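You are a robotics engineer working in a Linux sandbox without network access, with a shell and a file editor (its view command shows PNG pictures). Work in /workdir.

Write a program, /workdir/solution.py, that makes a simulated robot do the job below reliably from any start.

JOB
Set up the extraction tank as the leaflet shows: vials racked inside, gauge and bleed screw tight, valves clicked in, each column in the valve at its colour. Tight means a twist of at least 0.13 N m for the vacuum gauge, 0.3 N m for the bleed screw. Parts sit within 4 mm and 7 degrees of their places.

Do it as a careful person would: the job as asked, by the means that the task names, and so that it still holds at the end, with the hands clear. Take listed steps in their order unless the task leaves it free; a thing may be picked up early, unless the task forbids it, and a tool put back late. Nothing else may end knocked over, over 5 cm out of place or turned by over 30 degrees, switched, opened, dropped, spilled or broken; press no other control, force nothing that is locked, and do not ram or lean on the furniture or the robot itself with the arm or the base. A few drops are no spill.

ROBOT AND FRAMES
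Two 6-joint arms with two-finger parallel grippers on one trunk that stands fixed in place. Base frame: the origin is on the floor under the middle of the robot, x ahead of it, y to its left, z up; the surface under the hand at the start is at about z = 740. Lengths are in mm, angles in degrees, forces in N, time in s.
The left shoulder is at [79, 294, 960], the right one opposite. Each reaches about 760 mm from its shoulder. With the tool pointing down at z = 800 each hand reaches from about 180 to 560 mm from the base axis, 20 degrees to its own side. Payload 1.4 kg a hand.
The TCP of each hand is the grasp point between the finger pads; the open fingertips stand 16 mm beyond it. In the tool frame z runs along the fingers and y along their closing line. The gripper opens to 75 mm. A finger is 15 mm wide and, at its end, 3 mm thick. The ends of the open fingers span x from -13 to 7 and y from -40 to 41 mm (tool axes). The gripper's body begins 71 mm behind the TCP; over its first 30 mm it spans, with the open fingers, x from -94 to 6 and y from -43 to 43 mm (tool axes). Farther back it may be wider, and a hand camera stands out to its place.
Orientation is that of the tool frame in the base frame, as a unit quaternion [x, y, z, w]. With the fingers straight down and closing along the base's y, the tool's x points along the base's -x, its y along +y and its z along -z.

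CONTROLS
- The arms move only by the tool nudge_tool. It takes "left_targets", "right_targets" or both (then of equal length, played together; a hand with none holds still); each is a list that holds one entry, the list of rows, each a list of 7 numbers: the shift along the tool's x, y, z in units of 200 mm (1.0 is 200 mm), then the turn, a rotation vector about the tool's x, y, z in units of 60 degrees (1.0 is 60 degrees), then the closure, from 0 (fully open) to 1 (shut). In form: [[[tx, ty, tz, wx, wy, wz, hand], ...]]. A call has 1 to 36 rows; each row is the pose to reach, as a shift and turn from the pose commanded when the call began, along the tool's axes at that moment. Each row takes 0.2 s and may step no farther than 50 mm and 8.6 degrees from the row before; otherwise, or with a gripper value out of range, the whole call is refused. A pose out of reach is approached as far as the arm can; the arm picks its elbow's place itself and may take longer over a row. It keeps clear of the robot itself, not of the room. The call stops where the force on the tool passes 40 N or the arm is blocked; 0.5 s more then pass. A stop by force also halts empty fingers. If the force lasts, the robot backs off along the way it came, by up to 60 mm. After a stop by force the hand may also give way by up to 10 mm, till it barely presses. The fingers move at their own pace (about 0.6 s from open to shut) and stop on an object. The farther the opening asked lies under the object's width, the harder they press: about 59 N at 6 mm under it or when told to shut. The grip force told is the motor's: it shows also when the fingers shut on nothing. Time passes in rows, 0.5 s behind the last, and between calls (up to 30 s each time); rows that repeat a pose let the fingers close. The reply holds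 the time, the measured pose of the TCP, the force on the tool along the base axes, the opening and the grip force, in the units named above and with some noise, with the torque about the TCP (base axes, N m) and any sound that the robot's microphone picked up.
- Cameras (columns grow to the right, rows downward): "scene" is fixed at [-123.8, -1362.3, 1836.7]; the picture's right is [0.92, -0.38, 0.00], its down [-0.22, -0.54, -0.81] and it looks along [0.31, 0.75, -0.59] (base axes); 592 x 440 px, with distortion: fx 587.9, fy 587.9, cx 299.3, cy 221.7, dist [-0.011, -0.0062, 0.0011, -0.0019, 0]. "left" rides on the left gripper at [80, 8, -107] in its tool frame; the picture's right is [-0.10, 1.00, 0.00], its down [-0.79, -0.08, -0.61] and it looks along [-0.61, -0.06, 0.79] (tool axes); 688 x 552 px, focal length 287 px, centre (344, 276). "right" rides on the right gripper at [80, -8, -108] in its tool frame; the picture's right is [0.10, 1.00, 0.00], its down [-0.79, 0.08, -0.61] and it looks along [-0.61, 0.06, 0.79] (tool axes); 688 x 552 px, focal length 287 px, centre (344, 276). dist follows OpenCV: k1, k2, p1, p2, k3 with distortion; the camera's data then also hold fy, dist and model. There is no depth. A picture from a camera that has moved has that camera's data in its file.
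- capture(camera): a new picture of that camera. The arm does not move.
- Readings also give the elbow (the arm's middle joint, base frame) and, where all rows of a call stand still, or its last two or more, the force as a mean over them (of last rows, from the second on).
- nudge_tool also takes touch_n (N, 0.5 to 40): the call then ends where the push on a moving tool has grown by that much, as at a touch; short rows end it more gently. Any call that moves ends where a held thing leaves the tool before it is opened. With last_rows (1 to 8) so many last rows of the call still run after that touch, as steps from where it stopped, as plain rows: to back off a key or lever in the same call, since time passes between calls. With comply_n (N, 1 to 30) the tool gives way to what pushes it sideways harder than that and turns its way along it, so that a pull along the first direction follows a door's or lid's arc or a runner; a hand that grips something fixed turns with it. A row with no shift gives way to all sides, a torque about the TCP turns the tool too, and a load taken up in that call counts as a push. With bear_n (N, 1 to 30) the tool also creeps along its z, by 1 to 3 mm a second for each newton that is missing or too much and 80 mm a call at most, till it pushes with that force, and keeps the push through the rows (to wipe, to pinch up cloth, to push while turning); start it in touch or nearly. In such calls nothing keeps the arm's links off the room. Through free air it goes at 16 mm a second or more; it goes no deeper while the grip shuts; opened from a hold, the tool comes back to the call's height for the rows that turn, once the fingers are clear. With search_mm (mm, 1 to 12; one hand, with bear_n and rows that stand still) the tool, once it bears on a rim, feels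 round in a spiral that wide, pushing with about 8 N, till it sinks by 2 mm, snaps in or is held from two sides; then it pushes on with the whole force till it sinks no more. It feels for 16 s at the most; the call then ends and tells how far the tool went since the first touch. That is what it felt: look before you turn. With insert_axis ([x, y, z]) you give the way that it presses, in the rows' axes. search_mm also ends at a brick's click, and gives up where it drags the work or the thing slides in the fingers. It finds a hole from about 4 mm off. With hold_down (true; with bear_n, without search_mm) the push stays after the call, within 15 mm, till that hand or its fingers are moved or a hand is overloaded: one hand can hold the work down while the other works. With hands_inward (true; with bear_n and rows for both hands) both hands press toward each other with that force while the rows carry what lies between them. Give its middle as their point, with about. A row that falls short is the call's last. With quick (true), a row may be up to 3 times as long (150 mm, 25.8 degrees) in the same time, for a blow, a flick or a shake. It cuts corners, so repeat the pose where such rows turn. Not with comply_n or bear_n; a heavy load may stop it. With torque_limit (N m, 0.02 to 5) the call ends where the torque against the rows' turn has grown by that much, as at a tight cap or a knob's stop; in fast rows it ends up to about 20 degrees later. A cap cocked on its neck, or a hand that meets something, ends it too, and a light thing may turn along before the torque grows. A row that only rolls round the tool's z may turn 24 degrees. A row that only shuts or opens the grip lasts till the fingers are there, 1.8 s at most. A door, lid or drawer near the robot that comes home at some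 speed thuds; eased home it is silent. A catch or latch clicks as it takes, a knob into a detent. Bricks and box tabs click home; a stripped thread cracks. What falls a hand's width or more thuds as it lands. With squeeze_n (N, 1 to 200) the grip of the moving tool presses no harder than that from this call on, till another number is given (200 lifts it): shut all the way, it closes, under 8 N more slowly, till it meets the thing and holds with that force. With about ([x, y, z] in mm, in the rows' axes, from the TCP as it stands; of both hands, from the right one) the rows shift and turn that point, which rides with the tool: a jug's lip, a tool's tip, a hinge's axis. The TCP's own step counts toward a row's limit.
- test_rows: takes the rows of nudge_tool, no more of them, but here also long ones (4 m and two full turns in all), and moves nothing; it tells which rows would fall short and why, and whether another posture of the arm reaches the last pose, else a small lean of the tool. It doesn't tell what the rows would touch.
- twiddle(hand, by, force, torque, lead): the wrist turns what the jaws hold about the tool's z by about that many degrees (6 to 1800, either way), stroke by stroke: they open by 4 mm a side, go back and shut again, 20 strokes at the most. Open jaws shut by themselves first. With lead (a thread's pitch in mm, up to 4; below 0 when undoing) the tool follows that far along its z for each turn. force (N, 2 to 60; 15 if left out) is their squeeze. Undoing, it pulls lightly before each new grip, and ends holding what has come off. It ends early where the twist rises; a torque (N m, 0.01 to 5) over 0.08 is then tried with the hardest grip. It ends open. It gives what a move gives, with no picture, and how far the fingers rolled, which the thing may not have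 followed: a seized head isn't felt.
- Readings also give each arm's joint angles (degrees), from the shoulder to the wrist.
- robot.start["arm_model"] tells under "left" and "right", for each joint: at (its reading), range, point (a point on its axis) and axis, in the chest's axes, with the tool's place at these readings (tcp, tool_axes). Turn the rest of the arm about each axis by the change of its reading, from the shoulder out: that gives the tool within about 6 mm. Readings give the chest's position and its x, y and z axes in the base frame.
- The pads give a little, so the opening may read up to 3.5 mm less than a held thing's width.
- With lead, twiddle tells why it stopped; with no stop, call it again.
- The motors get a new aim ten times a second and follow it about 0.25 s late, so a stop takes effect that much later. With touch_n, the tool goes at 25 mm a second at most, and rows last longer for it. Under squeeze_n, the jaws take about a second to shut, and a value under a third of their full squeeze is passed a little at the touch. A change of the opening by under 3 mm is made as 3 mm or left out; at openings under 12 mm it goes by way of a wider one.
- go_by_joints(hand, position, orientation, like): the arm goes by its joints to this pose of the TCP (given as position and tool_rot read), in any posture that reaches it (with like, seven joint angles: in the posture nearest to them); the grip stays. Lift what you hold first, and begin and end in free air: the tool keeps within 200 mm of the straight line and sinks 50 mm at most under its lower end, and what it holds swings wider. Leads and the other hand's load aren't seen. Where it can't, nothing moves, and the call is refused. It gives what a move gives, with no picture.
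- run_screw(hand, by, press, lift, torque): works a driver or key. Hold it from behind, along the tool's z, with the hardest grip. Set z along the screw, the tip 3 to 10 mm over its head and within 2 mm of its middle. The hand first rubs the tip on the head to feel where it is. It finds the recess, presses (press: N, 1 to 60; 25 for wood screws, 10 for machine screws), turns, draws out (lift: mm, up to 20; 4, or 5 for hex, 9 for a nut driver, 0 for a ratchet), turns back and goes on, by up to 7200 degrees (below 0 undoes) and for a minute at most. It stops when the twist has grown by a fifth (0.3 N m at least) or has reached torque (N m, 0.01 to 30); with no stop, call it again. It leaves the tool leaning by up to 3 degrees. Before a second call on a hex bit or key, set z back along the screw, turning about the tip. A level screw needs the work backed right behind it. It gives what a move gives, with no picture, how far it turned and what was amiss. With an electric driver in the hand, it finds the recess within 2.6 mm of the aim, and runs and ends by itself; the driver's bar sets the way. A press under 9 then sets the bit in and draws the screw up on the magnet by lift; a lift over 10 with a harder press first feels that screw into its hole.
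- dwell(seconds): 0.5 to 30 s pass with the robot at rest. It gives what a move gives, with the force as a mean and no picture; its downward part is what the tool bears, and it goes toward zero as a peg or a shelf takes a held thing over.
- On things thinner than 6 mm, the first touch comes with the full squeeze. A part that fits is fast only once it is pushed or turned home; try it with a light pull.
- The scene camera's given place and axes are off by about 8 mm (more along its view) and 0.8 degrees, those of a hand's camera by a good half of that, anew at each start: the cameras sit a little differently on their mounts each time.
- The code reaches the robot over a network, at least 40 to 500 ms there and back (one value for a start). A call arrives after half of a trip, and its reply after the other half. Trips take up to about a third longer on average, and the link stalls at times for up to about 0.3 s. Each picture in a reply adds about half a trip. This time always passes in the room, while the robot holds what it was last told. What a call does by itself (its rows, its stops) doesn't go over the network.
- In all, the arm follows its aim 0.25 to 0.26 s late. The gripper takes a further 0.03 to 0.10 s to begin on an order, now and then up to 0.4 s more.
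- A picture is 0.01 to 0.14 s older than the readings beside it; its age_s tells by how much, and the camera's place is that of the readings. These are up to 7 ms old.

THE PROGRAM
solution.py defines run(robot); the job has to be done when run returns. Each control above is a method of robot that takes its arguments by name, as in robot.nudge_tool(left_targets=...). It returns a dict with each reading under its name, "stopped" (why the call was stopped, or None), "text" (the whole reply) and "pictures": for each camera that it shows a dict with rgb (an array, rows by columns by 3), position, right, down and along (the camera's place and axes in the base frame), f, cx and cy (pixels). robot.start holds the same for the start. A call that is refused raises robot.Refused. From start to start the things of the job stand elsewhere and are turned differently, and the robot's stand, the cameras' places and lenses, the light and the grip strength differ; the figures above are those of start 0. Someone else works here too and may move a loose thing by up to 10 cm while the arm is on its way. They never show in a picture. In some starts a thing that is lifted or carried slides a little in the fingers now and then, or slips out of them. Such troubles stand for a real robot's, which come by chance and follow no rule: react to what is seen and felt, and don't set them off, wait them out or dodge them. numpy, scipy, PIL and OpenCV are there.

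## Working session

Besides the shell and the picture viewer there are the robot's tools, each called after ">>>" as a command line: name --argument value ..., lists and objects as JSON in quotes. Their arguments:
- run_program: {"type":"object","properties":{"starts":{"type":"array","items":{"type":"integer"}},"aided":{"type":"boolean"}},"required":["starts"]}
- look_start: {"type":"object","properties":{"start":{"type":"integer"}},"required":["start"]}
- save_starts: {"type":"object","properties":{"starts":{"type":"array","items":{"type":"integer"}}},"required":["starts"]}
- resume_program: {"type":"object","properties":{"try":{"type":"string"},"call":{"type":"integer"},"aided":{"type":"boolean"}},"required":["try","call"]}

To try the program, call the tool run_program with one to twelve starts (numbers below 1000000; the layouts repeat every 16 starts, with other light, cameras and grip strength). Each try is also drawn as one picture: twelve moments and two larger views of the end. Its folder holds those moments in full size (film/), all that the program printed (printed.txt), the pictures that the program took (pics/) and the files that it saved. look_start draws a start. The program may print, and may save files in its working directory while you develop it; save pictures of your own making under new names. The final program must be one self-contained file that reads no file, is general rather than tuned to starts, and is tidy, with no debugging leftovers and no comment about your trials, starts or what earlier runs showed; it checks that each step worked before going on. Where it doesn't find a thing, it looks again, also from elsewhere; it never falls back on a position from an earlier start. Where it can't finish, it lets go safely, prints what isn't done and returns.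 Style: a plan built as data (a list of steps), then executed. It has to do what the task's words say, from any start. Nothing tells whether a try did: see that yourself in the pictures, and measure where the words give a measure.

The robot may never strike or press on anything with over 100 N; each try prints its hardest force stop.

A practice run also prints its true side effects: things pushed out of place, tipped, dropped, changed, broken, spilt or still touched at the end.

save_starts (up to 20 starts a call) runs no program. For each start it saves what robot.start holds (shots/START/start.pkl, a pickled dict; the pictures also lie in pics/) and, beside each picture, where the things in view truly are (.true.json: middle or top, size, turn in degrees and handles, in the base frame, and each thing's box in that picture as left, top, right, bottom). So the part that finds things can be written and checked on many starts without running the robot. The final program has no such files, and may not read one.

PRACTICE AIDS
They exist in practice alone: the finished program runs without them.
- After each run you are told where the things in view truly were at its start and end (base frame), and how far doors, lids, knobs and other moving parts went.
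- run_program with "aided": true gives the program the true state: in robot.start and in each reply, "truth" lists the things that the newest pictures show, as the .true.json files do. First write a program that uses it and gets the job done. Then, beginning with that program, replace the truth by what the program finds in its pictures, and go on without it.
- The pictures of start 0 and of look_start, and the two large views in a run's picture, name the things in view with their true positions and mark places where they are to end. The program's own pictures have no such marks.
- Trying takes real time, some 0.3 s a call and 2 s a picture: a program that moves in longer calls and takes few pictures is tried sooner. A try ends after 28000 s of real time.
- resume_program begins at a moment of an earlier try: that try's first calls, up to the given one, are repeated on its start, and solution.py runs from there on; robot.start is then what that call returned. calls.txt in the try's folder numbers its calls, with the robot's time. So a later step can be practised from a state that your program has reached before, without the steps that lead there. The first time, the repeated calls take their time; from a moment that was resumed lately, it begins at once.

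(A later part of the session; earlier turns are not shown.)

```bash
cd /workdir; cat src/f_eyes.py
```

```text
# ---------------------------------------------------------------- looking

PARTS = {"lid": 1, "rack": 1, "tank": 1, "strip": 2, "tray": 1, "vial": 5, "gauge": 1, "screw": 1, "valve": 5,
         **dict.fromkeys(COLOURS, 1)}
SIGHT = np.array([-0.34, 0.0, 0.94])              # a line of sight that passes under the fingers, in the tool frame

SWINGS = [0, -8, 8, -16, 16, -24, 24]             # degrees by which a long thing may have swung between the pads

# Looks for the left hand, mirrored for the right: where to (the later ones from the lid), yaw, pitch and height of the hand.
FIRST_LOOKS = [((450, 50), -22, 8, 230), ((350, 60), -55, 0, 230), ((520, 40), -20, 25, 230), ((430, -60), -45, 10, 230),
               ((430, 200), 0, 10, 230)]
ROUND_LOOKS = [((-60, 265), 0, 10, 165), ((105, 255), -15, 20, 160), ((20, 160), -60, 20, 165), ((-60, 290), 35, 15, 170),
               ((20, 70), -5, 30, 180)]
EXTRA_LOOKS = [((150, 170), -10, 30, 160), ((-150, 170), -70, 5, 160), ((0, 230), -100, 10, 160), ((60, 340), 20, 25, 180),
               ((-110, 330), 70, 10, 170), ((-130, 0), -30, 5, 160), ((130, 0), -35, 35, 170)]


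class Eyes:
    """Takes pictures and keeps the belief in step with them."""

    def __init__(self, body, belief, arms):
        self.body, self.belief, self.arms = body, belief, arms
        self.parts = {kind: [belief.add(kind) for _ in range(count)] for kind, count in PARTS.items()}

    def snap(self, hand):
        picture = self.body.robot.capture(camera=hand.name)["pictures"][hand.name]
        return View(self.belief, hand, picture, self.body.readings())

    def vantage(self, hand, target, yaw, pitch, height):
        """A posture from which a point is well in view, as near to the asked one as the arm gets."""
        R = tool((0, 0, 0), yaw, pitch)[:3, :3]
        place, sight = target - R @ hand.camera.local[:3, 3], R @ SIGHT
        place += sight * (BENCH + height - place[2]) / sight[2]
        easy = hand.chain.points[0] + 300 * unit((target - hand.chain.points[0]) * [1, 1, 0])
        easy = np.array([max(easy[0], 300), easy[1], 950])
        room = Room(self.belief, hand)
        for share in np.linspace(0, 1, 25):
            q = hand.solve(frame(place + share * (easy - place), R))
            if q is not None and hand.leeway(q) > 3 and room.passage(q, FULL_OPENING) > 15:
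                return q
        return None

    def views_of(self, hand, looks, origin=(0, 0, 0)):
        """Pictures from a list of looks that is given for the left hand."""
        for (x, y), yaw, pitch, height in looks:
            self.arms.park(self.belief.other(hand))
            target = np.array([origin[0] + x, origin[1] + hand.side * y, max(origin[2], BENCH + 10)])
            q = self.vantage(hand, target, hand.side * yaw, pitch, height)
            if q is not None:
                self.arms.travel(hand, q, None if hand.held else FULL_OPENING)
                yield self.snap(hand)

    def absorb(self, view, doubt=None, moving=True):
        """Fits all known things that a picture shows; gives the share of each one's edges that is there."""
        belief, camera, shares = self.belief, view.hand.camera, {}
        belief.advance(view.readings)
        for thing in sorted(belief.known(), key=lambda thing: -thing.shape.radius):
            if norm(thing.middle() - camera.pose()[:3, 3]) > (600 if thing.big else 420):
                continue
            wide = belief.doubt(thing, camera) + spread(1.5, 0.4 if thing.big else 2) if doubt is None else doubt
            fit = Fit(view, thing, thing.pose(), wide, belief.scene(thing))
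            if thing is view.hand.held and (fit.support < 0.75 or belief.surprise(fit) > 20):
                fit = self.fit_slid(view, fit)
            if fit.amount > (25 if thing.big else 8):
                behind_glass = thing.root().kind == "tank" and thing.kind in ("rack", "vial")
                shares[thing] = fit.support + 0.15 * behind_glass
                if fit.support > 0.55:
                    jolted = belief.surprise(fit) > 30
                    if moving and thing.parent is None:
                        belief.loosen(thing, resting_doubt(thing, 2 if jolted else 0.1, 0.3), thing.middle())
                    elif moving and jolted and fit.support > 0.65:
                        belief.loosen(thing, seated_doubt(thing, 1.5), thing.middle())
                    if belief.surprise(fit) < 40:
                        belief.update(fit)
        return shares

    def fit_slid(self, view, fit):
        """Tries whether a held thing has slid or swung in the fingers; gives the fit to go by."""
        belief, thing, cov = self.belief, fit.thing, self.belief.cov.copy()
        pads, closing = view.hand.pose()[:3, 3], view.hand.pose()[:3, 1]
        surprising = fit.support > 0.72 and belief.surprise(fit) > 20
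        belief.loosen(thing, spread([5, 1, 5], [4, 4, 2]) if thing.big else grip_doubt(5, 12), pads)
        doubt = fit.doubt + belief.doubt(thing, view.hand.camera)
        swung = [twisted(thing.pose(), np.r_[0, 0, 0, np.radians(angle) * closing], pads) for angle in (SWINGS if thing.big else [0])]
        slid = max((Fit(view, thing, T, doubt, belief.scene(thing)) for T in swung), key=lambda fit: fit.support)
        # A slide along the line of sight hardly shows, so it takes more proof.
        unseen = abs(slid.moved[:3] @ unit(thing.middle() - fit.eye[:3, 3])) * (not thing.big)
        if surprising or slid.support > max(0.7 - 0.1 * thing.big, fit.support + 0.1 + 0.015 * unseen):
            belief.loosen(thing, grip_doubt(0, 12 * thing.big), pads)
            return max(fit, slid, key=lambda fit: fit.support)
        belief.cov = cov
        return fit

    def check_ends(self, view, thing):
        """From afar a valve or a column looks much the same end for end; tries which way round it is."""
        belief, (_, margin, least), flip = self.belief, ENDS[thing.kind], end_for_end(thing.kind)
        doubt = belief.doubt(thing, view.hand.camera) + spread(1.5, 3)
        same, flipped = (Fit(view, thing, thing.pose() @ T, doubt, belief.scene(thing)) for T in (np.eye(4), flip))
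        if flipped.support > max(0.72, same.support + margin) and min(same.amount, flipped.amount) > least:
            thing.local = thing.local @ flip
            belief.reset(thing, 0.0)
            belief.loosen(thing, spread(1.5, 3), thing.middle())

    def has_come_along(self, hand, seat):
        """Whether a seat has been drawn up by the thing that was to be lifted out of it."""
        host, view = seat.host, self.snap(hand)
        doubt = self.belief.doubt(host, hand.camera) + spread([1.5, 1.5, 6], [2.5, 2.5, 0.5])
        fit = Fit(view, host, host.pose(), doubt, self.belief.scene(host))
        return fit.support > 0.6 and ((fit.T - host.pose()) @ seat.frame)[2, 3] > 6

    def check_lengthwise(self, view, thing):
        """A long thing that has been pushed along its length looks much the same; tries whether it has."""
        belief, root, fits = self.belief, thing.root(), []
        along = np.r_[thing.pose()[:3, 0], 0, 0, 0]
        doubt = belief.doubt(thing, view.hand.camera) + spread(1.5, 0.4) + 5 ** 2 * np.outer(along, along)
        others = [(other.shape, other.pose()) for other in [*belief.known(), *belief.hands.values()] if other.root() is not root]
        for slots in (0, -1, 1, -2, 2):
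            fit = Fit(view, thing, shifted(thing.pose(), slots * PITCH * along[:3]), doubt, others)
            fits.append(((fit.support - 0.07 * (slots != 0)) * (fit.amount > 25 or slots == 0), fit.T[:3, 3] - thing.pose()[:3, 3]))
        support, shift = max(fits, key=lambda pair: pair[0])
        if support > 0.62 and fits[0][0] > 0 and norm(shift) > 8:
            belief.put(root, shifted(root.local, shift * [1, 1, 0]), resting_doubt(root, 4))

    def look(self, hand, wanted=None):
        if hand.held:
            self.belief.loosen(hand.held, grip_doubt(0.6, 1.2), hand.pose()[:3, 3])
        view = self.snap(hand)
        if wanted is not None and wanted.big:
            self.check_lengthwise(view, wanted)
        for thing in self.belief.known():
            loose = not thing.fast if thing.kind == "valve" else thing.parent is None and abs(thing.pose()[2, 2]) < 0.7
            if thing.kind in ENDS and loose and norm(thing.middle() - view.eye()[:3, 3]) < 230:
                self.check_ends(view, thing)
        shares = self.absorb(view)
        for thing, share in shares.items():
            thing.misses = thing.misses + 1 if share < 0.3 else 0
        return shares

    def side_look(self, hand, place):
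        """Has the other hand look from the side at what a hand holds over a place."""
        belief, seer, foot = self.belief, self.belief.other(hand), hand.held.pose()[:3, 3]
        points, own = np.array([place + 2 * UP, foot + 3 * UP, hand.held.middle()]), unit(foot - hand.camera.pose()[:3, 3])
        scene, options = belief.scene(hand.held), []
        for yaw, pitch in product(range(-110, 31, 20), (20, 42)):
            q = self.vantage(seer, foot, seer.side * yaw, pitch, foot[2] - BENCH + 125 - pitch)
            if q is not None:
                eye = seer.forward(q)[0] @ seer.camera.local
                rays, way = unit(points - eye[:3, 3]), norm(foot - eye[:3, 3])
                hidden = cast(scene + [(seer.shape, seer.forward(q)[0])], eye[:3, 3], rays)[0] < way - 25
                if not hidden[1] and (rays @ eye[:3, 2] > 0.8).all():
                    options.append((norm(cross(own, rays[1])) * norm(rays[1, :2]) / way / (1 + hidden.sum()), q))
        if options:
            self.arms.travel(seer, max(options, key=lambda option: option[0])[1], FULL_OPENING)
            belief.loosen(hand.held, grip_doubt(0.8, 1.5), hand.pose()[:3, 3])
            self.look(seer)
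            self.arms.park(seer)

    def nearest_hand(self, place):
        """The hand on the side of a place, unless that one is holding something."""
        hand = self.belief.hands["left" if place[1] > 0 else "right"]
        return self.belief.other(hand) if hand.held else hand

    def circle(self, hand, place):
        """Pictures of a place from three sides, each with the shares of the things that it shows."""
        bearing = hand.side * heading(place - hand.chain.points[0])
        looks = [((0, 0), bearing + yaw, pitch, place[2] - BENCH + 140) for yaw, pitch in ((0, 10), (-55, 15), (55, 15))]
        return [(view, self.absorb(view)) for view in self.views_of(hand, looks, place)]

    def shows(self, thing, sights):
        """Whether some pictures bear out where a thing is believed to be."""
        shares = sorted(shares[thing] for _, shares in sights if thing in shares)
        return bool(shares) and np.mean(shares[-2:]) > 0.55

    def review(self, wanted):
        """Looks for any loose thing that the last pictures have failed to show, and for a wanted one if it is lost."""
        for thing in self.belief.known():
            if thing.misses > 1 and thing.parent is None and thing is not wanted:
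                self.relocate(thing, far=False)
        if wanted.local is None:
            self.comb(wanted, self.belief.hands["right"])
        elif wanted.root().lost:
            self.relocate(wanted.root())

    def relocate(self, thing, hand=None, far=True):
        """Looks for a thing that may not be where it is believed to be: first close by, then all over the bench."""
        belief, last = self.belief, thing.middle()
        hand, thing.misses = hand or self.nearest_hand(last), 0
        sights = self.circle(hand, last)
        views, doubted = [view for view, _ in sights], not thing.lost
        if doubted and not self.shows(thing, sights) and thing.parent is not None:
            if self.shows(thing.root(), sights) or self.shows(thing.parent, sights):
                belief.loosen(thing, seated_doubt(thing, 4), last)
            else:
                self.relocate(thing.root(), hand)
                views = [view for view, _ in self.circle(hand, thing.middle())]
            sights = [(view, self.absorb(view)) for view in views]
        if thing.lost or not self.shows(thing, sights):
            belief.lose(thing)
            before = thing.local
            found = self.seek(thing, views, around([last[:2]] * 2, 130)) and self.bears_out(thing, views)
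            if far and not found:
                self.comb(thing, hand)
            elif not found:
                thing.local = before
                thing.lost = not (thing.big and doubted)
        self.arms.sync()

    def comb(self, thing, hand):
        """Looks for a lost thing all over the bench."""
        belief, views, phantoms = self.belief, [], [(0.0, 0.0)]
        origin = self.parts["lid"][0].middle() * [0, 1, 0] + [belief.area[:, 0].mean(), 0, 0]

        def zone(places):
            return within_reach(places) & (np.linalg.norm(places[:, None] - phantoms, axis=2).min(1) > 20)

        for looks, seer in product((ROUND_LOOKS, EXTRA_LOOKS), (hand, belief.other(hand))):
            for view in self.views_of(seer, looks, origin):
                self.absorb(view)
                views = views[-9:] + [view]
            if self.seek(thing, views, zone):
                phantoms.append(thing.middle()[:2])
                if self.bears_out(thing, views):
                    return
        self.arms.sync()
        raise Trouble("the %s is nowhere to be seen" % thing.name)

    def bears_out(self, thing, views):
        """Refines a thing that has just been found in some pictures and looks at it from close by; if that fails, it is lost again."""
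        for view in views:
            self.absorb(view, moving=False)
        self.arms.sync()
        if not self.shows(thing, self.circle(self.nearest_hand(thing.middle()), thing.middle())):
            self.belief.lose(thing)
            return False
        self.belief.area = np.sort(np.vstack([self.belief.area, thing.middle()[:2]]), 0)[[0, -1]]
        return True

    def seek(self, thing, views, zone):
        """Looks in some pictures for a lost thing: by what it carries, in its seat, on the bench and on top of other things."""
        belief, seat = self.belief, thing.goal
        load = [other for other in belief.things if other.big and other.parent is thing]
        if load:
            top = max(load, key=lambda other: other.local[2, 3])
            for seen in Search(belief, views, Relief([], top.pose()[2, 3] - BENCH)).find({top.kind: 1}, zone, 6, 0.55):
                T = min((seen.local @ frame(R=spin(angle)) for angle in (0, 180)), key=lambda T: gap(T, top.pose())[1])
                T = T @ inverse(top.local)
                belief.put(thing, frame([*T[:2, 3], BENCH], spin(heading(T[:3, 0]))), spread([4, 4, 0.3], [0.15, 0.15, 1.5]))
            return not thing.lost
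        if seat and seat.host and not seat.host.root().lost:
            search, mouth = Search(belief, views), seat_frame(seat)[2, 3] + seat.depth
            seen, support = max((search.verify(thing.kind, shifted(seat_frame(seat), height * UP), mouth - BENCH)
                                 for height in (0, seat.slack - 2)), key=lambda pair: pair[1])
            if support > 0.55 - 0.12 * thing.big and is_in(seen, seat._replace(slack=seat.slack + 5)):
                belief.put(thing, seen.local, seated_doubt(thing, 2), seat.host)
                thing.sunk_to = mouth
                return True
        thing.fast = False
        return not self.find([thing], views, zone, (None, Relief(belief.known())))

    def find(self, things, views, zone, reliefs=(None,)):
        """Looks in some pictures for things that are lost; gives those that stay so."""
        for (spare, least), relief in product(((2, 0.62), (22, 0.5)), reliefs):
            kinds = [thing.kind for thing in things]
            wanted = {kind: kinds.count(kind) for kind in kinds}
            for seen in Search(self.belief, views, relief).find(wanted, zone, spare, least) if kinds else ():
                thing = min((thing for thing in things if thing.kind == seen.kind),
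                            key=lambda thing: 0 if thing.local is None else norm(thing.middle() - seen.middle()))
                self.belief.put(thing, seen.local, resting_doubt(seen, 4))
                thing.sunk_to = seen.sunk_to
                things = [thing for thing in things if thing.lost]
        return things

    def register(self, hand):
        """Finds the lid with one hand's camera, and from it the gross errors of that arm."""
        belief, lid = self.belief, self.parts["lid"][0]
        for view in self.views_of(hand, FIRST_LOOKS):
            self.fit_fingers(view)
            known, lid.lost = not lid.lost, True
            found = Search(belief, [view]).candidates("lid", 2, within_reach)
            lid.lost = not known
            belief.advance(view.readings)
            for score, T, _ in found[:1]:
                along = np.r_[unit(T[:3, 3] - view.eye()[:3, 3]), 0, 0, 0]
                fit = Fit(view, lid, T, spread(3, 3.5) + 15 ** 2 * np.outer(along, along), belief.scene(lid))
                if fit.support > (0.55 if score > 0.26 else 0.78) and fit.amount > 60:
                    if not known:
                        belief.put(lid, T, spread([30, 30, 0.3], [0.15, 0.15, 10]))
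                    belief.update(fit)
                    return view
        raise Trouble("the lid is nowhere to be seen")

    def fit_fingers(self, view):
        hand = view.hand
        self.belief.advance(view.readings)
        fit = FingerFit(view, hand, hand.pose(), self.belief.doubt(hand, hand.camera), [])
        if fit.support > 0.7:
            self.belief.update(fit)

    def replay(self, views):
        """Estimates everything anew from the same pictures, now that more is known to be in them."""
        belief = self.belief
        belief.forget_arms()
        for thing in belief.known():
            belief.put(thing, thing.local, resting_doubt(thing, 8))
        for hand in belief.hands.values():
            for view in [view for view in views if view.hand is hand][:2]:
                self.fit_fingers(view)
        for view in views:
            self.absorb(view, spread(2.5, 1), moving=False)

    def survey(self):
        """Finds all parts, and the errors of the arms."""
        belief, lid, views = self.belief, self.parts["lid"][0], []
        hands = sorted(belief.hands.values(), key=lambda hand: hand.side)
        for looks in (ROUND_LOOKS, EXTRA_LOOKS):
            for hand in hands:
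                if looks is ROUND_LOOKS:
                    views.append(self.register(hand))
                for view in self.views_of(hand, looks, lid.middle()):
                    views.append(view)
                    self.absorb(view, moving=False)
            for big in (True, False):
                zone = around(self.extent(), [150, 230]) if looks is ROUND_LOOKS and not big else within_reach
                self.find([thing for thing in belief.things if thing.lost and thing.big == big], views, zone)
                self.replay(views)
            if not any(thing.lost for thing in belief.things):
                break
        belief.area = self.extent()
        self.arms.sync()

    def extent(self):
        corners = np.vstack([apply(thing.pose(), thing.shape.extremes)[:, :2] for thing in self.belief.known()])
        return np.array([corners.min(0), corners.max(0)])


def grip_doubt(mm, degrees):
    """A held thing slides between the pads and turns about their closing line."""
    return spread([mm, 0.05 * mm, mm], [0.12 * degrees, degrees, 0.12 * degrees])


def seated_doubt(thing, mm):
    return spread(mm, 70 * mm / (thing.shape.radius + 15))


def around(box, margin):
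    """A zone to search in."""
    return lambda places: within_reach(places) & ((places > box[0] - margin) & (places < box[1] + margin)).all(1)
```

```bash
cd /workdir; cat src/g_grips.py src/i_job.py
```

```text
# ---------------------------------------------------------------- choosing grips

Grip = namedtuple("Grip", "frame width cost")     # the tool's frame within the thing's
Stance = namedtuple("Stance", "cost frame opening")

HOVER = 14.0                                      # how far over its seat's mouth a thing is held for a last look
TIPS, PADS = (1, 0, 11.5), (-1, 0, 7)             # points between the fingers that a thing's axis may pass through
BULGES = [(-90, 0, -71), (80, 0, -107)]           # the back of the gripper, and the camera
ROUND_GRIPS = {"vial": [59, 45], "valve": [25.5], "gauge": [25], "screw": [20.5], **dict.fromkeys(COLOURS, [60, 45, 32])}
LONG_GRIPS = {"rack": (48, 28.0, PADS), "lid": (20.5, 30.2, TIPS)}


@lru_cache(maxsize=None)
def grips(kind):
    """The ways to hold a kind of thing."""
    shape, found = SHAPES[kind], []
    if kind in LONG_GRIPS:
        height, width, pinch = LONG_GRIPS[kind]
        return [Grip(tool([x, 0, height], yaw, pitch) @ frame(np.negative(pinch)), width, abs(x) / 12 + abs(pitch) / 25)
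                for x in (-34, -17, 0, 17, 34) for yaw in (0, 180) for pitch in (-15, 0, 12, 24)]
    for rank, height in enumerate(ROUND_GRIPS[kind]):
        width = 2 * max(radius for _, _, radius, low, high in shape.rods if low <= height <= high)
        for pitch in (-135, -120, -105, -90, -75, -60, -45, -38, -30, -15, 0, 15, 30, 45, 55, 65, 75, 82, 90, 105, 120, 135, 142):
            for pinch in (PADS, TIPS):
                T = tool([0, 0, height], 0, pitch) @ frame(np.negative(pinch))
                snag = -gripper(round(width), 1).distance(apply(inverse(T), shape.cloud)).min()
                end_on = kind == "valve" and -60 < pitch < -20           # the camera would look down its axis
                if snag < 2.6:
                    found.append(Grip(T, width, abs(pitch - 15) / 70 + (pinch is TIPS) + 0.3 * rank + 2.5 * (snag > 1) + 3 * end_on))
    if kind == "valve":                           # end to end, for one that lies where no finger fits beside it
        lying = frame(shape.centre, turn([0, -np.pi / 2, 0]))
        found += [Grip(lying @ tool([0, 0, 0], yaw, pitch) @ frame(np.negative(TIPS)), 2 * shape.half[2], 3 + abs(pitch) / 40)
                  for yaw in (-90, 90) for pitch in (-30, -15, 0, 15, 30, 45)]
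    return found


def tilt_of(T):
    """By how many degrees a tool frame is off pointing straight down."""
    return np.degrees(np.arccos(np.clip(-T[2, 2], -1, 1)))


def lift_of(thing):
    return max(0.0, thing.sunk_to - thing.pose()[2, 3]) + 28


def alike(thing, T):
    """Frames in which a thing would look the same as in a given one."""
    if thing.big:
        return [T]
    axis, height = T[:3, 2], ROUND_GRIPS[thing.kind][0]
    if abs(axis[2]) > 0.985:
        R = np.diag([1.0, np.sign(axis[2]), np.sign(axis[2])])
        return [frame(T[:3, 3] + height * (axis - R[:, 2]), spin(angle) @ R) for angle in range(0, 360, 15)]
    level = unit(cross(UP, axis))
    R = np.c_[cross(level, axis), level, axis]
    return [frame(T[:3, 3], R @ spin(angle)) for angle in (0, 180, 13, -13, 167, 193, 25, -25, 155, 205)]


# Ways to straddle a thing: cost, room at each finger, a shift across and along it, a turn and a lean.
STRADDLES = [(0, 7, 0, 0, 0, 0), (1.2, 4.5, 0, 0, 0, 0), (2.2, 2.5, 0, 0, 0, 0)]
SKEW_STRADDLES = sorted(STRADDLES + [(2.4 + 0.5 * abs(across) + 0.2 * abs(along) + 0.05 * abs(degrees), 4, across, along, degrees, 0)
                                     for across in (0, -2, 2, -4.5, 4.5, -7, 7) for along in (0, -4, 4) for degrees in (0, -20, 20)])
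LEANING_STRADDLES = STRADDLES + [(2.4 + 0.3 * abs(lean), 6, 0, 0, 0, lean) for lean in (-7, 7, -12, 12, -17, 17)]


class Stances:
    """Rates how a hand can come straight down to take up, or to put down, a thing that has a frame."""

    def __init__(self, room, thing, T, rise, taking, tight=0.0):
        self.room, self.hand, self.frames, self.rise = room, room.hand, alike(thing, T), rise
        self.tight = tight                        # the least clearance that will do
        self.care = 1 if taking else 2
        self.widest = 0 if thing.big else 2 * thing.shape.rods[:, 2].max()
        self.straddles = STRADDLES
        if taking and (thing.big or abs(T[2, 2]) < 0.3):
            self.straddles = LEANING_STRADDLES if thing.big else SKEW_STRADDLES
        self.reached, self.rated = {}, {}

    def awkwardness(self, T, q, leeway):
        tilt, bend = tilt_of(T), abs(np.degrees(q[4]) - 90)
        return (self.care * (max(0, tilt - 30) / 25 + max(0, tilt - 56) / 6) + 6 * abs(T[2, 1]) + 20 * max(0, abs(T[2, 1]) - 0.27)
                + 4 * (self.care - 1) * max(0, T[2, 0] - 0.35)
                + max(0, 14 - leeway) / 5 + bend / 100 + max(0, bend - 38) ** 2 / 200 + 0.25 * abs(q[5]))

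    def reachable(self, grip, near=None):
        """The tool frames in reach for a grip, each with what its posture costs."""
        if id(grip) not in self.reached:
            options = []
            for T in (T @ grip.frame for T in self.frames):
                in_the_open = T[2, 2] < 0.1 and apply(T, BULGES)[:, 2].min() > BENCH
                low = self.hand.solve(T, False) if in_the_open else None
                high = None if low is None else self.hand.solve(shifted(T, self.rise * UP), False)
                leeway = 0 if high is None else min(self.hand.leeway(low), self.hand.leeway(high))
                if leeway > 1:
                    options.append((self.awkwardness(T, low, leeway) + (0 if near is None else 2 * np.abs(high - near).max()), T))
            self.reached[id(grip)] = sorted(options, key=lambda option: option[0])
        return self.reached[id(grip)]

    def bound(self, grip):
        """What a grip costs here at least."""
        if id(grip) in self.rated:
            return self.rated[id(grip)].cost
        return self.reachable(grip)[0][0] if self.reachable(grip) else np.inf

    def best(self, grip, near=None):
        if id(grip) not in self.rated:
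            best = Stance(np.inf, None, None)
            for (cost, T), (extra, slack, across, along, degrees, lean) in product(self.reachable(grip, near), self.straddles):
                if cost + extra < best.cost:
                    opening, least = max(grip.width, self.widest - 1) + 2 * slack, 5.0
                    ahead = cross(UP, T[:3, 1])
                    S = twisted(T, np.r_[across * T[:3, 1] + along * ahead, np.radians(degrees * UP + lean * ahead)], apply(T, TIPS))
                    for z in (0, 10, 22, 36, self.rise):
                        if least > self.tight and z <= self.rise and cost + extra + 0.6 * (5 - least) < best.cost:
                            least = min(least, self.room.clearance(shifted(S, z * UP), opening))
                    total = cost + extra + 0.6 * (5 - least)
                    q = self.hand.solve(S) if least > self.tight and total < best.cost else None
                    if q is not None and self.room.arm_room(q, opening) > 2 * self.tight:
                        total += max(0, 30 - self.hand.trunk_room(q, opening)) / 7
                        best = min(best, Stance(total, S, opening), key=lambda stance: stance.cost)
            self.rated[id(grip)] = best
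        return self.rated[id(grip)]


def nowhere(places):
    return np.zeros(len(places), bool)


class Planner:
    """Chooses the hand and the grip for a transfer, and a stop on the way where one grip won't do."""

    def __init__(self, belief, thing, tight=0.0):
        self.belief, self.thing, self.tight = belief, thing, tight
        self.rooms = [Room(belief, hand, [thing], alone=True) for hand in belief.hands.values()]
        self.others = [other for other in belief.known() if other is not thing and other.root() not in belief.hands.values()]
        self.source = [Stances(room, thing, thing.pose(), lift_of(thing), True, tight) for room in self.rooms]

    def at(self, seat):
        return [Stances(room, self.thing, seat_frame(seat), seat.depth + HOVER, False, self.tight) for room in self.rooms]

    def options(self, ends):
        """Each grip of each hand with its own cost, and what it costs at least at one end of a transfer; the cheapest first."""
        options = [(grip.cost + 3 * self.thing.failed.count((end.hand.name, id(grip))), end.bound(grip), side, grip)
                   for side, end in enumerate(ends) for grip in grips(self.thing.kind)]
        return sorted(options, key=lambda option: option[0] + option[1])

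    def transfer(self, ends, others, limit=np.inf):
        """The least cost under a limit of a transfer between two places, and its hand and grip."""
        choice = None
        for own, bound, side, grip in self.options(ends):
            if own + bound >= limit:
                break
            here, there = ends[side], others[side]
            if own + bound + there.bound(grip) < limit and own + here.best(grip).cost + there.bound(grip) < limit:
                cost = own + here.best(grip).cost + there.best(grip).cost
                if cost < limit:
                    limit, choice = cost, (here.hand, grip)
        return limit, choice

    def open_spots(self, keep_off):
        """Handy places on the bench with room around them."""
        (front, right), (back, left) = self.belief.area
        spots = np.array([[x, y, BENCH + 7] for x in np.arange(front + 22, back - 20, 12) for y in np.arange(right + 15, left - 10, 12)])
        free = np.min([other.shape.distance(apply(inverse(other.pose()), spots)) for other in self.others], 0)
        reach = np.min([np.linalg.norm(spots[:, :2] - room.hand.chain.points[0, :2], axis=1) for room in self.rooms], 0)
        merit = (np.minimum(free, 70) + 0.4 * np.minimum(spots[:, 0] - front, 60) - 0.15 * np.abs(reach - 330)
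                 - 0.05 * np.linalg.norm(spots - self.thing.middle(), axis=1))
        merit[(free < 26) | keep_off(spots[:, :2])] = -np.inf
        for _ in range(8):
            if np.isfinite(merit.max()):
                spot = spots[merit.argmax()]
                merit[np.linalg.norm(spots - spot, axis=1) < 110] = -np.inf
                yield spot

    def stops(self, keep_off, tilts=(90,)):
        """Places to put the thing down, each with a surcharge: on the bench, and in empty holes."""
        thing, seats = self.thing, []
        stands = thing.kind in ("gauge", "screw") and thing.pose()[2, 2] > -0.7
        poses = [(0, 0)] * stands + list(product(range(0, 360, 45), tilts[stands:]))
        for spot, (yaw, tilt) in product(self.open_spots(keep_off), poses):
            R = Rotation.from_euler("ZY", (yaw, tilt), degrees=True).as_matrix()
            place = np.r_[(spot - R @ thing.shape.centre)[:2], BENCH - (thing.shape.extremes @ R[2]).min()]
            rolls_off = (1 + 2 * (thing.kind == "vial")) * abs(R[1, 2]) * max(0, 1.5 - (spot[0] - self.belief.area[0, 0]) / 80)
            extra = 2 * (thing.kind == "vial") + rolls_off + abs(wrap(tilt, 90)) / 4 + 6 * stands * (tilt > 0)
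            seats.append((extra + norm(place - thing.middle()) / 150, Seat(None, frame(place, R), 10)))
        for holder in (other for other in self.others if other.kind == HOLDER_OF.get(thing.kind)):
            floor, mouth = HOLDERS[holder.kind]
            for x in STORES:
                top = apply(holder.pose(), [[x, 0, mouth + 10]])
                if all(other.shape.distance(apply(inverse(other.pose()), top))[0] > 12
                       for other in self.others + [thing] if other is not holder):
                    seats.append((2.0, Seat(holder, frame([x, 0, floor]), mouth - floor)))
        return sorted(seats, key=lambda pair: pair[0])

    def plan(self, seat, keep_off=nowhere, aside=False):
        """The cost, the hand, the grip and the seat of the next transfer, if there is one; with aside, of one to a stop."""
        goal = seat and self.at(seat)
        best, choice = (np.inf, None) if aside else self.transfer(self.source, goal)
        first = seat
        if best > 11 and not self.thing.big:
            best -= 4
            for extra, stop in self.stops(keep_off):
                between = self.at(stop)
                least = min(sum(self.options(goal)[0][:2]), 40) if goal else 0
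                cost, leg = self.transfer(self.source, between, best - extra - least)
                if leg:
                    onward, second = self.transfer(goal, between, best - extra - cost) if goal else (0, True)
                    onward = onward if second else 40
                    if extra + cost + onward < best - 0.3:
                        best, choice, first = extra + cost + onward, leg, stop
        return choice and (best, *choice, first)

# ---------------------------------------------------------------- the job

class Job:
    """The steps of the leaflet. Each one looks at what is done already, so it can be run again."""

    def __init__(self, robot):
        self.body = Body(robot)
        self.belief = Belief(self.body, robot.start["pictures"])
        self.arms = Arms(self.body, self.belief)
        self.eyes = Eyes(self.body, self.belief, self.arms)
        self.hands = Hands(self.body, self.belief, self.arms, self.eyes)
        self.parts = self.eyes.parts
        self.tank, self.rack, self.lid = (self.parts[kind][0] for kind in ("tank", "rack", "lid"))

    def survey(self):
        if self.belief.area is None:
            self.eyes.survey()
        for thing in (self.tank, self.rack):
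            self.eyes.review(thing)

    def feel_edge(self, wanted, y):
        """Feels how far toward a wanted x the bench goes on in front of the parts."""
        area, hand = self.belief.area, self.belief.hands["left" if y > 0 else "right"]
        for x in np.arange(max(wanted, area[0, 0] - 80), area[0, 0] - 12, 16):
            if self.hands.feels_bench(hand, x, y):
                area[0, 0] = x
                return

    def berth(self, thing, wanted, sliding, stuck):
        """The frame nearest to a wanted x that a long thing can take, and the small parts that are in its way."""
        start, others = thing.pose(), [other for other in self.belief.known() if other.parent is None and other is not thing]
        outline = Shape(brick(thing.shape.half[0], thing.shape.half[1], (-10, 200), "black"))
        clouds = [apply(other.pose(), other.shape.cloud) for other in others]
        fixed = np.array([other.big or other in stuck for other in others])
        R = spin(90 * np.sign(start[1, 0]))
        best = start[0, 3] - 8, start, []
        for aside in range(-40, 41, 5):
            for x in np.arange(max(wanted, self.belief.area[0, 0] + 0.55 * thing.shape.half[1]), best[0], 3):
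                goal = frame([x, start[1, 3] + aside, BENCH], R)
                way = [inverse(blend(start, goal, s)) for s in (np.linspace(0.3, 1, 4) if sliding else [1])]
                touched = np.array([min(outline.distance(apply(T, cloud)).min() for T in way) for cloud in clouds]) < 6 + 2 * sliding
                if not (touched & fixed).any():
                    cost = x + 0.15 * abs(aside) + 15 * touched.sum()
                    if cost < best[0]:
                        best = cost, goal, [other for other, hit in zip(others, touched) if hit]
                    break
        return best[1:]

    def lane(self, places):
        return np.abs(places[:, 1] - self.tank.middle()[1]) < 200

    def draw_tank(self, wanted):
        """Makes room in front of the tank and slides it toward the robot."""
        self.eyes.review(self.tank)
        if self.tank.pose()[0, 3] < wanted + 10:
            return
        row = [thing for thing in (self.rack, self.lid) if thing.parent is None and thing.middle()[0] < self.tank.middle()[0]]
        row = sorted(row, key=lambda thing: thing.middle()[0]) + [self.tank]
        gaps = [a.shape.half[1] + b.shape.half[1] + 10 for a, b in zip(row, row[1:])]
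        self.feel_edge(wanted - sum(gaps) - 0.55 * row[0].shape.half[1], row[0].middle()[1])
        stuck = []
        for k, thing in enumerate(row):
            for _ in range(7):
                self.eyes.review(thing)
                goal, in_the_way = self.berth(thing, wanted - sum(gaps[k:]), thing is self.tank, stuck)
                if thing.pose()[0, 3] - goal[0, 3] < 10:
                    break
                if in_the_way:
                    stuck += [other for other in in_the_way if not self.hands.put_aside(other, self.lane, self.port(0))]
                elif thing is self.tank:
                    self.hands.draw(thing, goal)
                else:
                    self.hands.move(thing, Seat(None, goal, 8))

    def in_tank(self, thing, height, depth, slack):
        """Sees to it that the rack or the lid is in the tank, whichever way round it lies now."""
        self.eyes.review(thing)
        flipped = thing.pose()[:3, 0] @ self.tank.pose()[:3, 0] < 0
        self.hands.bring(thing, Seat(self.tank, frame([0, 0, height], spin(180 * flipped)), depth, slack))

    def from_left(self, k):
        """The number of the port that is the kth from the robot's left."""
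        return k if self.lid.pose()[1, 0] < 0 else len(SLOTS) - 1 - k

    def port(self, k):
        return Seat(self.lid, frame([SLOTS[self.from_left(k)], 0, 15.6]), 10, 8.8, "snap")

    def bring_one(self, kind, seat):
        """Sees to it that one of several like things is in a seat, taking the handiest that can be got."""
        def bother(thing):
            if thing.lost:
                return np.inf
            if thing.fast or thing.parent is seat.host:
                return 0
            return thing.middle()[0] + 300 * (thing.pose()[2, 2] < 0.9) + 100 * len(thing.failed)

        free = [thing for thing in self.parts[kind] if thing.goal is None or gap(thing.goal.frame, seat.frame)[0] < 1]
        for thing in free:
            thing.goal = None
        *first, last = sorted(free, key=bother)[:2]
        for thing in first:
            try:
                return self.hands.bring(thing, seat)
            except Trouble as trouble:
                if thing.parent is seat.host:
                    raise
                print("Taking another %s, since %s." % (kind, trouble))
                thing.goal = None
                self.hands.recover()
        self.hands.bring(last, seat)

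    def set_rack(self):
        self.in_tank(self.rack, 13.5, 80, 5.5)

    def rack_vial(self, k):
        self.bring_one("vial", Seat(self.rack, frame([SLOTS[k], 0, 5]), 46.7, 4))

    def set_lid(self):
        self.in_tank(self.lid, 88.5, 6, 3.3)

    def screw_on(self, kind, x, slack):
        thing, seat = self.parts[kind][0], Seat(self.lid, frame([x, 0, 26]), 11, slack, "thread")
        self.set_lid()
        self.hands.bring(thing, seat)
        self.hands.tighten(thing, seat)

    def click_valve(self, k):
        self.set_lid()
        self.bring_one("valve", self.port(k))

    def set_column(self, k):
        self.set_lid()
        k = self.from_left(k)
        self.hands.bring(self.parts[COLOURS[k]][0], Seat(self.lid, frame([SLOTS[k], 0, 38.6]), 9, 4.5))

    def inspect(self, *kinds):
        """Looks the tank over from several sides, and puts right what isn't in its place."""
        for _ in range(3):
            place = apply(self.tank.pose(), 100 * UP)
            sights = self.eyes.circle(self.eyes.nearest_hand(place), place)
            amiss = [thing for kind in kinds for thing in self.parts[kind]
                     if not (is_seated(thing, thing.goal) and self.eyes.shows(thing, sights))]
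            for thing in amiss:
                self.eyes.relocate(thing)
            amiss = [thing for thing in amiss if not is_seated(thing, thing.goal)]
            if not amiss:
                return
            for thing in amiss:
                self.hands.bring(thing, thing.goal)
        raise Trouble("the %s doesn't stay in its place" % amiss[0].name)

    def stand_clear(self):
        self.hands.recover()
        for hand in self.belief.hands.values():
            self.arms.park(hand)


PLAN = [
    ("finding the parts", Job.survey),
    ("drawing the tank within reach", Job.draw_tank, 470),
    ("the rack in the tank", Job.set_rack),
    ("drawing the tank nearer", Job.draw_tank, 400),
    *[("vial %d in the rack" % (k + 1), Job.rack_vial, k) for k in range(5)],
    ("checking the vials", Job.inspect, "rack", "vial"),
    ("the lid on the tank", Job.set_lid),
    ("the vacuum gauge screwed tight", Job.screw_on, "gauge", -STUD, 7),
    ("the bleed screw screwed tight", Job.screw_on, "screw", STUD, 11),
    *[("valve %d clicked in" % (k + 1), Job.click_valve, k) for k in range(5)],
    *[("column %d in its valve" % (k + 1), Job.set_column, k) for k in range(5)],
    ("checking the lid and the columns", Job.inspect, "lid", *COLOURS),
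]


def perform(robot, job, words, action, *arguments):
    """Runs a step, up to three times; says whether it has worked."""
    for _ in range(3):
        try:
            job.hands.recover()
            action(job, *arguments)
            return True
        except (Trouble, robot.Refused, np.linalg.LinAlgError) as trouble:
            print("Trouble with %s: %s." % (words, trouble))
    return False


def run(robot):
    job = Job(robot)
    done = next((k for k, step in enumerate(PLAN) if not perform(robot, job, *step)), len(PLAN))
    perform(robot, job, "standing clear", Job.stand_clear)
    if done < len(PLAN):
        print("Not done: %s." % "; ".join(step[0] for step in PLAN[done:]))
    else:
        print("The tank is set up.")
```

```bash
cd /workdir; sed -n 1,280p src/h_hands.py
```

```text
# ---------------------------------------------------------------- picking and placing

FULL_SQUEEZE = 200
SQUEEZE = {"vial": 30, **dict.fromkeys(COLOURS, 30)}
PUSHES = (12, 18, 24, 30, 36)
# Where to try a seat, ahead of its middle and beside it, one try after the other.
PROBES = [(0, 0), (0, 0), (0, 0), (1, 0), (-1, 0), (0, 1), (0, -1)]

# torque is what to tighten to, with room to spare; drag is what shows that the thread has taken.
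Thread = namedtuple("Thread", "torque squeeze drag")
THREADS = {"gauge": Thread(0.25, 30, 0.0), "screw": Thread(0.45, FULL_SQUEEZE, 0.11)}
LEAD = 1.5                                        # mm a turn


def downward(newtons):
    return np.array([0, 0, -newtons, 0, 0, 0.0])


def turned(T, centre, degrees):
    """A frame turned about the upright through a point."""
    return twisted(T, np.r_[0, 0, 0, np.radians(degrees) * UP], centre)


def is_seated(thing, seat):
    return not thing.lost and thing.parent is seat.host and is_in(thing, seat)


class Hands:
    """Takes hold of things and puts them down, looking before and after."""

    def __init__(self, body, belief, arms, eyes):
        self.body, self.belief, self.arms, self.eyes = body, belief, arms, eyes

    def hover(self, hand, T, rise, opening=None):
        """Goes over a frame, drawn in toward the shoulder as far as the reach demands."""
        inward = unit((hand.chain.points[0] - T[:3, 3]) * [1, 1, 0])
        for back in range(0, 80, 4):
            q = hand.solve(shifted(T, rise * UP + back * inward))
            if q is not None:
                return self.arms.travel(hand, q, opening)
        raise Trouble("the %s hand can't reach that far" % hand.name)

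    def confirm(self, hand, thing):
        """Looks whether a thing is where it is believed to be, and finds it if it isn't."""
        before = thing.middle()
        if self.eyes.look(hand, thing).get(thing, 1) > 0.45:
            return norm(thing.middle() - before) < 7
        back = hand.q
        self.eyes.relocate(thing, hand)
        if norm(thing.middle() - before) > 4:
            return False
        self.arms.park(self.belief.other(hand))
        self.arms.travel(hand, back)
        return True

    def stance(self, hand, thing, grip, seat=None, near=None):
        """The best way to stand at a thing or at its seat; a little tighter than planned will do."""
        T, rise = (thing.pose(), lift_of(thing)) if seat is None else (seat_frame(seat), seat.depth + HOVER)
        room = Room(self.belief, hand, [thing], alone=True)
        for tight, higher in ((0, rise), (-3.5, rise - 8)):
            stance = Stances(room, thing, T, higher, seat is None, tight).best(grip, near)
            if stance.frame is not None:
                return stance
        raise Trouble("there is no room for the hand at the %s" % thing.name)

    def straddle(self, hand, thing, grip):
        """Brings the open fingers round a thing; gives their stance, or None if it has been moved."""
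        self.arms.park(self.belief.other(hand))
        stance = self.stance(hand, thing, grip)
        over = apply(thing.pose(), thing.shape.extremes)[:, 2].max() + 30 - stance.frame[2, 3]
        self.hover(hand, stance.frame, over + 16, stance.opening)
        if not self.confirm(hand, thing):
            return None
        stance = self.stance(hand, thing, grip, near=hand.q)
        if gap(hand.pose(), stance.frame)[1] > 20:
            self.hover(hand, stance.frame, over + 16)
        hand.drive.closure = 1 - stance.opening / FULL_OPENING
        above, side = shifted(stance.frame, (over - 6) * UP), stance.frame[:3, 1]
        slack = (stance.opening - grip.width) / 2
        for attempt in range(4):
            self.arms.follow(hand, self.arms.straight(hand, above))
            if abs((hand.pose() - above)[:3, 3] @ side) < 0.3 * slack + 0.3 * attempt and gap(hand.pose(), above)[0] < 6:
                break
            self.arms.rise(hand, 14)
        for attempt in range(5):
            self.arms.follow(hand, self.arms.straight(hand, stance.frame, 8), slop=6)
            stopped = self.body.stop
            error = (hand.pose() - stance.frame)[:3, 3]
            if (abs(error @ side) < 0.4 * slack + 1 + 0.5 * attempt and abs(error @ cross(UP, side)) < 2.2 + 0.6 * attempt
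                    and -3.5 - 0.5 * attempt < error[2] < 2 + 0.5 * attempt):
                return stance
            self.arms.follow(hand, self.arms.straight(hand, above))
            if stopped or attempt and error[2] > 6:
                break
        raise Trouble("the fingers don't get round the %s" % thing.name)

    def shut(self, hand, thing, grip, squeeze):
        self.arms.open(hand, 0, squeeze_n=squeeze)
        if self.body.stop:
            self.arms.open(hand, 0)
        return grip.width - 5 < hand.opening < grip.width + 5.5

    def grasp(self, hand, thing, grip):
        """Takes hold of a thing; gives the hand's stance, or None if the thing has been moved."""
        stance = self.straddle(hand, thing, grip)
        if stance is None:
            return None
        if not self.shut(hand, thing, grip, SQUEEZE.get(thing.kind, FULL_SQUEEZE)):
            self.let_go(hand, stance.opening, 50)
            self.eyes.relocate(thing, hand)
            raise Trouble("the fingers have missed the %s" % thing.name)
        # The pads centre the thing and turn it square to them, unless they have caught a long one by its edges.
        nominal = inverse(grip.frame)
        seen = min((inverse(hand.pose()) @ T for T in alike(thing, thing.pose())), key=lambda T: gap(T, nominal)[1])
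        slide = (apply(seen, apply(grip.frame, PADS)) - PADS) * [1, 0, 1]
        askew = thing.big and hand.opening > grip.width + 0.6
        local = twisted(nominal, np.r_[slide, turn_of(seen[:3, :3] @ nominal[:3, :3].T) * [askew, 1, askew]], np.array(PADS, float))
        hand.source = Seat(None, thing.pose(), 8)
        doubt = grip_doubt(0.8, 2) + (spread(1, 4) if askew else spread(0.2, 0.5))
        self.belief.put(thing, hand.pose() @ local, doubt, hand, apply(hand.pose(), PADS))
        hand.held, hand.gripped = thing, hand.opening
        return stance

    def let_go(self, hand, opening, rise):
        """Eases off, opens and lifts the hand."""
        self.arms.relax(hand)
        self.arms.open(hand, opening)
        self.arms.rise(hand, rise)

    def release(self, hand, seat, opening):
        thing, T = hand.held, seat_frame(seat)
        if seat.host is None:
            thing.sunk_to = 0.0
            T = shifted(T, (thing.middle() - apply(T, thing.shape.centre)) * [1, 1, 0])
            self.belief.put(thing, T, resting_doubt(thing, 2.5))
        else:
            thing.sunk_to = T[2, 3] + seat.depth
            T = thing.pose() if thing.big else shifted(T, max(offset_from(thing, seat)[1], 0) * UP)
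            self.belief.put(thing, T, seated_doubt(thing, 1.5), seat.host)
        hand.held = None
        self.let_go(hand, opening, apply(T, thing.shape.extremes)[:, 2].max() + 36 - hand.pose()[2, 3])

    def carry(self, hand, seat):
        """Brings what a hand holds over a seat; gives the thing's frame to be within it, and the opening to let go with."""
        thing = hand.held
        for _ in range(3):
            stance = self.stance(hand, thing, Grip(inverse(thing.local), hand.opening, 0), seat)
            final = inverse(seat_frame(seat)) @ stance.frame @ thing.local
            rim = -np.inf if seat.host is None else apply(seat.host.root().pose(), seat.host.root().shape.extremes)[:, 2].max()
            self.hover(hand, stance.frame, max(seat.depth, rim - seat_frame(seat)[2, 3] - 3) + HOVER)
            if seat.host is None or self.confirm(hand, seat.host):
                return final, stance.opening
        raise Trouble("the %s doesn't stay in its place" % seat.host.name)

    def aim_at(self, hand, seat, final, height):
        """The tool's frame at which what it holds is at a height over a seat."""
        return shifted(seat_frame(seat) @ final @ inverse(hand.held.local), height * UP)

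    def height(self, hand, seat):
        return offset_from(hand.held, seat)[1]

    def lower(self, hand, mm):
        """Goes straight down from where the hand is, till it lags; the soft joints give way to what it meets."""
        start = hand.pose()
        for down in np.linspace(0, mm, int(abs(mm) / 12.5) + 2)[1:]:
            self.arms.follow(hand, self.arms.straight(hand, shifted(start, -down * UP), 4), slop=0)
            self.arms.check_hold(hand)
            if (start - hand.pose())[2, 3] < down - 6:
                return

    def sink(self, hand, seat, final):
        """Guides a held thing down a deep seat, a little at a time, till it is near the bottom or held up."""
        while (height := self.height(hand, seat)) > 14:
            step = min(20 if hand.held.big else 11, height - 7)
            self.arms.follow(hand, self.arms.straight(hand, self.aim_at(hand, seat, final, height - step), 6), slop=0)
            if self.height(hand, seat) > height - 0.35 * step:
                return
        self.lower(hand, self.height(hand, seat) + 3)

    def bear(self, hand, start, end):
        """Changes the force that a hand bears down with; says whether the arm has stood it."""
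        ramp = np.r_[np.linspace(start, end, int(abs(end - start) / 4) + 2)[1:], end]
        return self.arms.follow(hand, [hand.q] * len(ramp), [downward(force) for force in ramp], slop=0)

    def press(self, hand, pushes):
        """Bears down on a held thing, ever harder, till it is heard to snap in; then eases off."""
        snaps, last = self.body.snaps, 0.0
        for newtons in np.unique(np.minimum(pushes, 0.93 * hand.chain.strength(hand.q))):
            last = newtons * self.bear(hand, last, newtons)
            if not last or self.body.snaps > snaps:
                break
        self.bear(hand, last, 0)
        self.arms.check_hold(hand)

    def peck(self, hand, seat, final):
        """Lines a held thing up just over a seat's mouth and lowers it with a light push."""
        for attempt in range(5):
            mouth = self.aim_at(hand, seat, final, seat.depth + 4)
            high = shifted(mouth, 9 * UP)
            self.arms.follow(hand, self.arms.straight(hand, high) + self.arms.straight(hand, mouth, 4, high), slop=5)
            if offset_from(hand.held, seat)[0] < 0.7 + 0.2 * attempt + 0.8 * hand.held.big:
                break
        self.lower(hand, self.height(hand, seat) - max(seat.depth - 15, seat.slack - 7))
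        if seat.depth > 15:
            if hand.held.big:
                self.eyes.look(hand)
            beside, above, _ = offset_from(hand.held, seat)
            if above < seat.depth - 8 and beside < 4 + 3 * hand.held.big:
                self.sink(hand, seat, final)
        if self.height(hand, seat) > seat.slack - 3:
            self.press(hand, [5])
        if seat.lock == "snap" and self.height(hand, seat) < seat.slack + 1:
            self.press(hand, PUSHES[:1])

    def has_entered(self, hand, seat, snaps):
        """Whether a held thing is in its seat, by feel and by sight; it is made fast there if the grip allows."""
        thing = hand.held
        if self.body.snaps == snaps and self.height(hand, seat) < seat.slack + 2 and seat.depth < 15:
            self.eyes.look(hand)
        beside, above, lean = offset_from(thing, seat)
        entered = is_in(thing, seat) or not thing.big and beside < 7 and -5 < above < seat.slack - 1.5 and lean < 15
        if seat.lock == "thread":
            entered = thing.fast = self.catches(hand, seat) if THREADS[thing.kind].drag else entered
        elif seat.lock == "snap":
            if entered and self.body.snaps == snaps and tilt_of(hand.pose()) < 32:
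                self.press(hand, PUSHES[1:])
            thing.fast = self.body.snaps > snaps
        return entered or thing.fast

    def insert(self, hand, seat):
        """Puts what a hand holds into a seat and keeps hold of it; gives the opening to let go with."""
        thing, snaps = hand.held, self.body.snaps
        final, opening = self.carry(hand, seat)
        if seat.host is None:
            self.arms.follow(hand, self.arms.straight(hand, self.aim_at(hand, seat, final, 6), 6))
            self.lower(hand, self.height(hand, seat) + 3)
            return opening
        for attempt, (ahead, beside) in enumerate(PROBES):
            if attempt in (2, 5) or attempt == 0 and seat.depth < 15 and not thing.big:
                self.eyes.side_look(hand, apply(seat_frame(seat), seat.depth * UP))
            side = hand.pose()[:3, 1] @ seat.host.pose()[:3, :3] * [1, 1, 0]
            probe = (2.5 if thing.big else 1.3) * (ahead * cross(side, UP) + beside * side)
            self.peck(hand, seat._replace(frame=shifted(seat.frame, probe)), final)
            if self.has_entered(hand, seat, snaps):
                return opening
            lift = seat.depth + HOVER - self.height(hand, seat)
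            self.arms.rise(hand, lift)
            self.arms.check_hold(hand)
            if not thing.big and self.eyes.has_come_along(hand, seat):
                self.lower(hand, lift + 2)
                return opening
            if not self.confirm(hand, seat.host) or gap(hand.pose(), self.aim_at(hand, seat, final, 0))[1] > 15:
                final, opening = self.carry(hand, seat)
        raise Trouble("the %s doesn't go into the %s" % (thing.name, seat.host.name))

    def transfer(self, hand, thing, grip, seat):
        """Picks a thing up and puts it in a seat; says whether it is there."""
        lift = lift_of(thing)
        if self.grasp(hand, thing, grip) is None:
            return False
        thing.sunk_to = 0.0
        self.arms.rise(hand, lift + 8)
        self.arms.check_hold(hand)
        self.eyes.look(hand)
        self.release(hand, seat, self.insert(hand, seat))
        self.confirm(hand, thing)
        return is_seated(thing, seat)

    def upright_grip(self, thing, seat, merit):
        """The hand and the grip from above that suit some work on a seated thing best."""
        planner, options = Planner(self.belief, thing, -1.0), []
        for (now, then), grip in product(zip(planner.source, planner.at(seat)), grips(thing.kind)):
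            if tilt_of(grip.frame) < 46 and np.isfinite(then.best(grip).cost + now.best(grip).cost):
                cost = grip.cost + now.best(grip).cost + 3 * thing.failed.count((now.hand.name, id(grip)))
                options.append((cost - merit(now.hand, now.best(grip)), now.hand, grip))
        if not options:
            raise Trouble("no hand gets at the %s from above" % thing.name)
        return min(options, key=lambda option: option[0])[1:]
```

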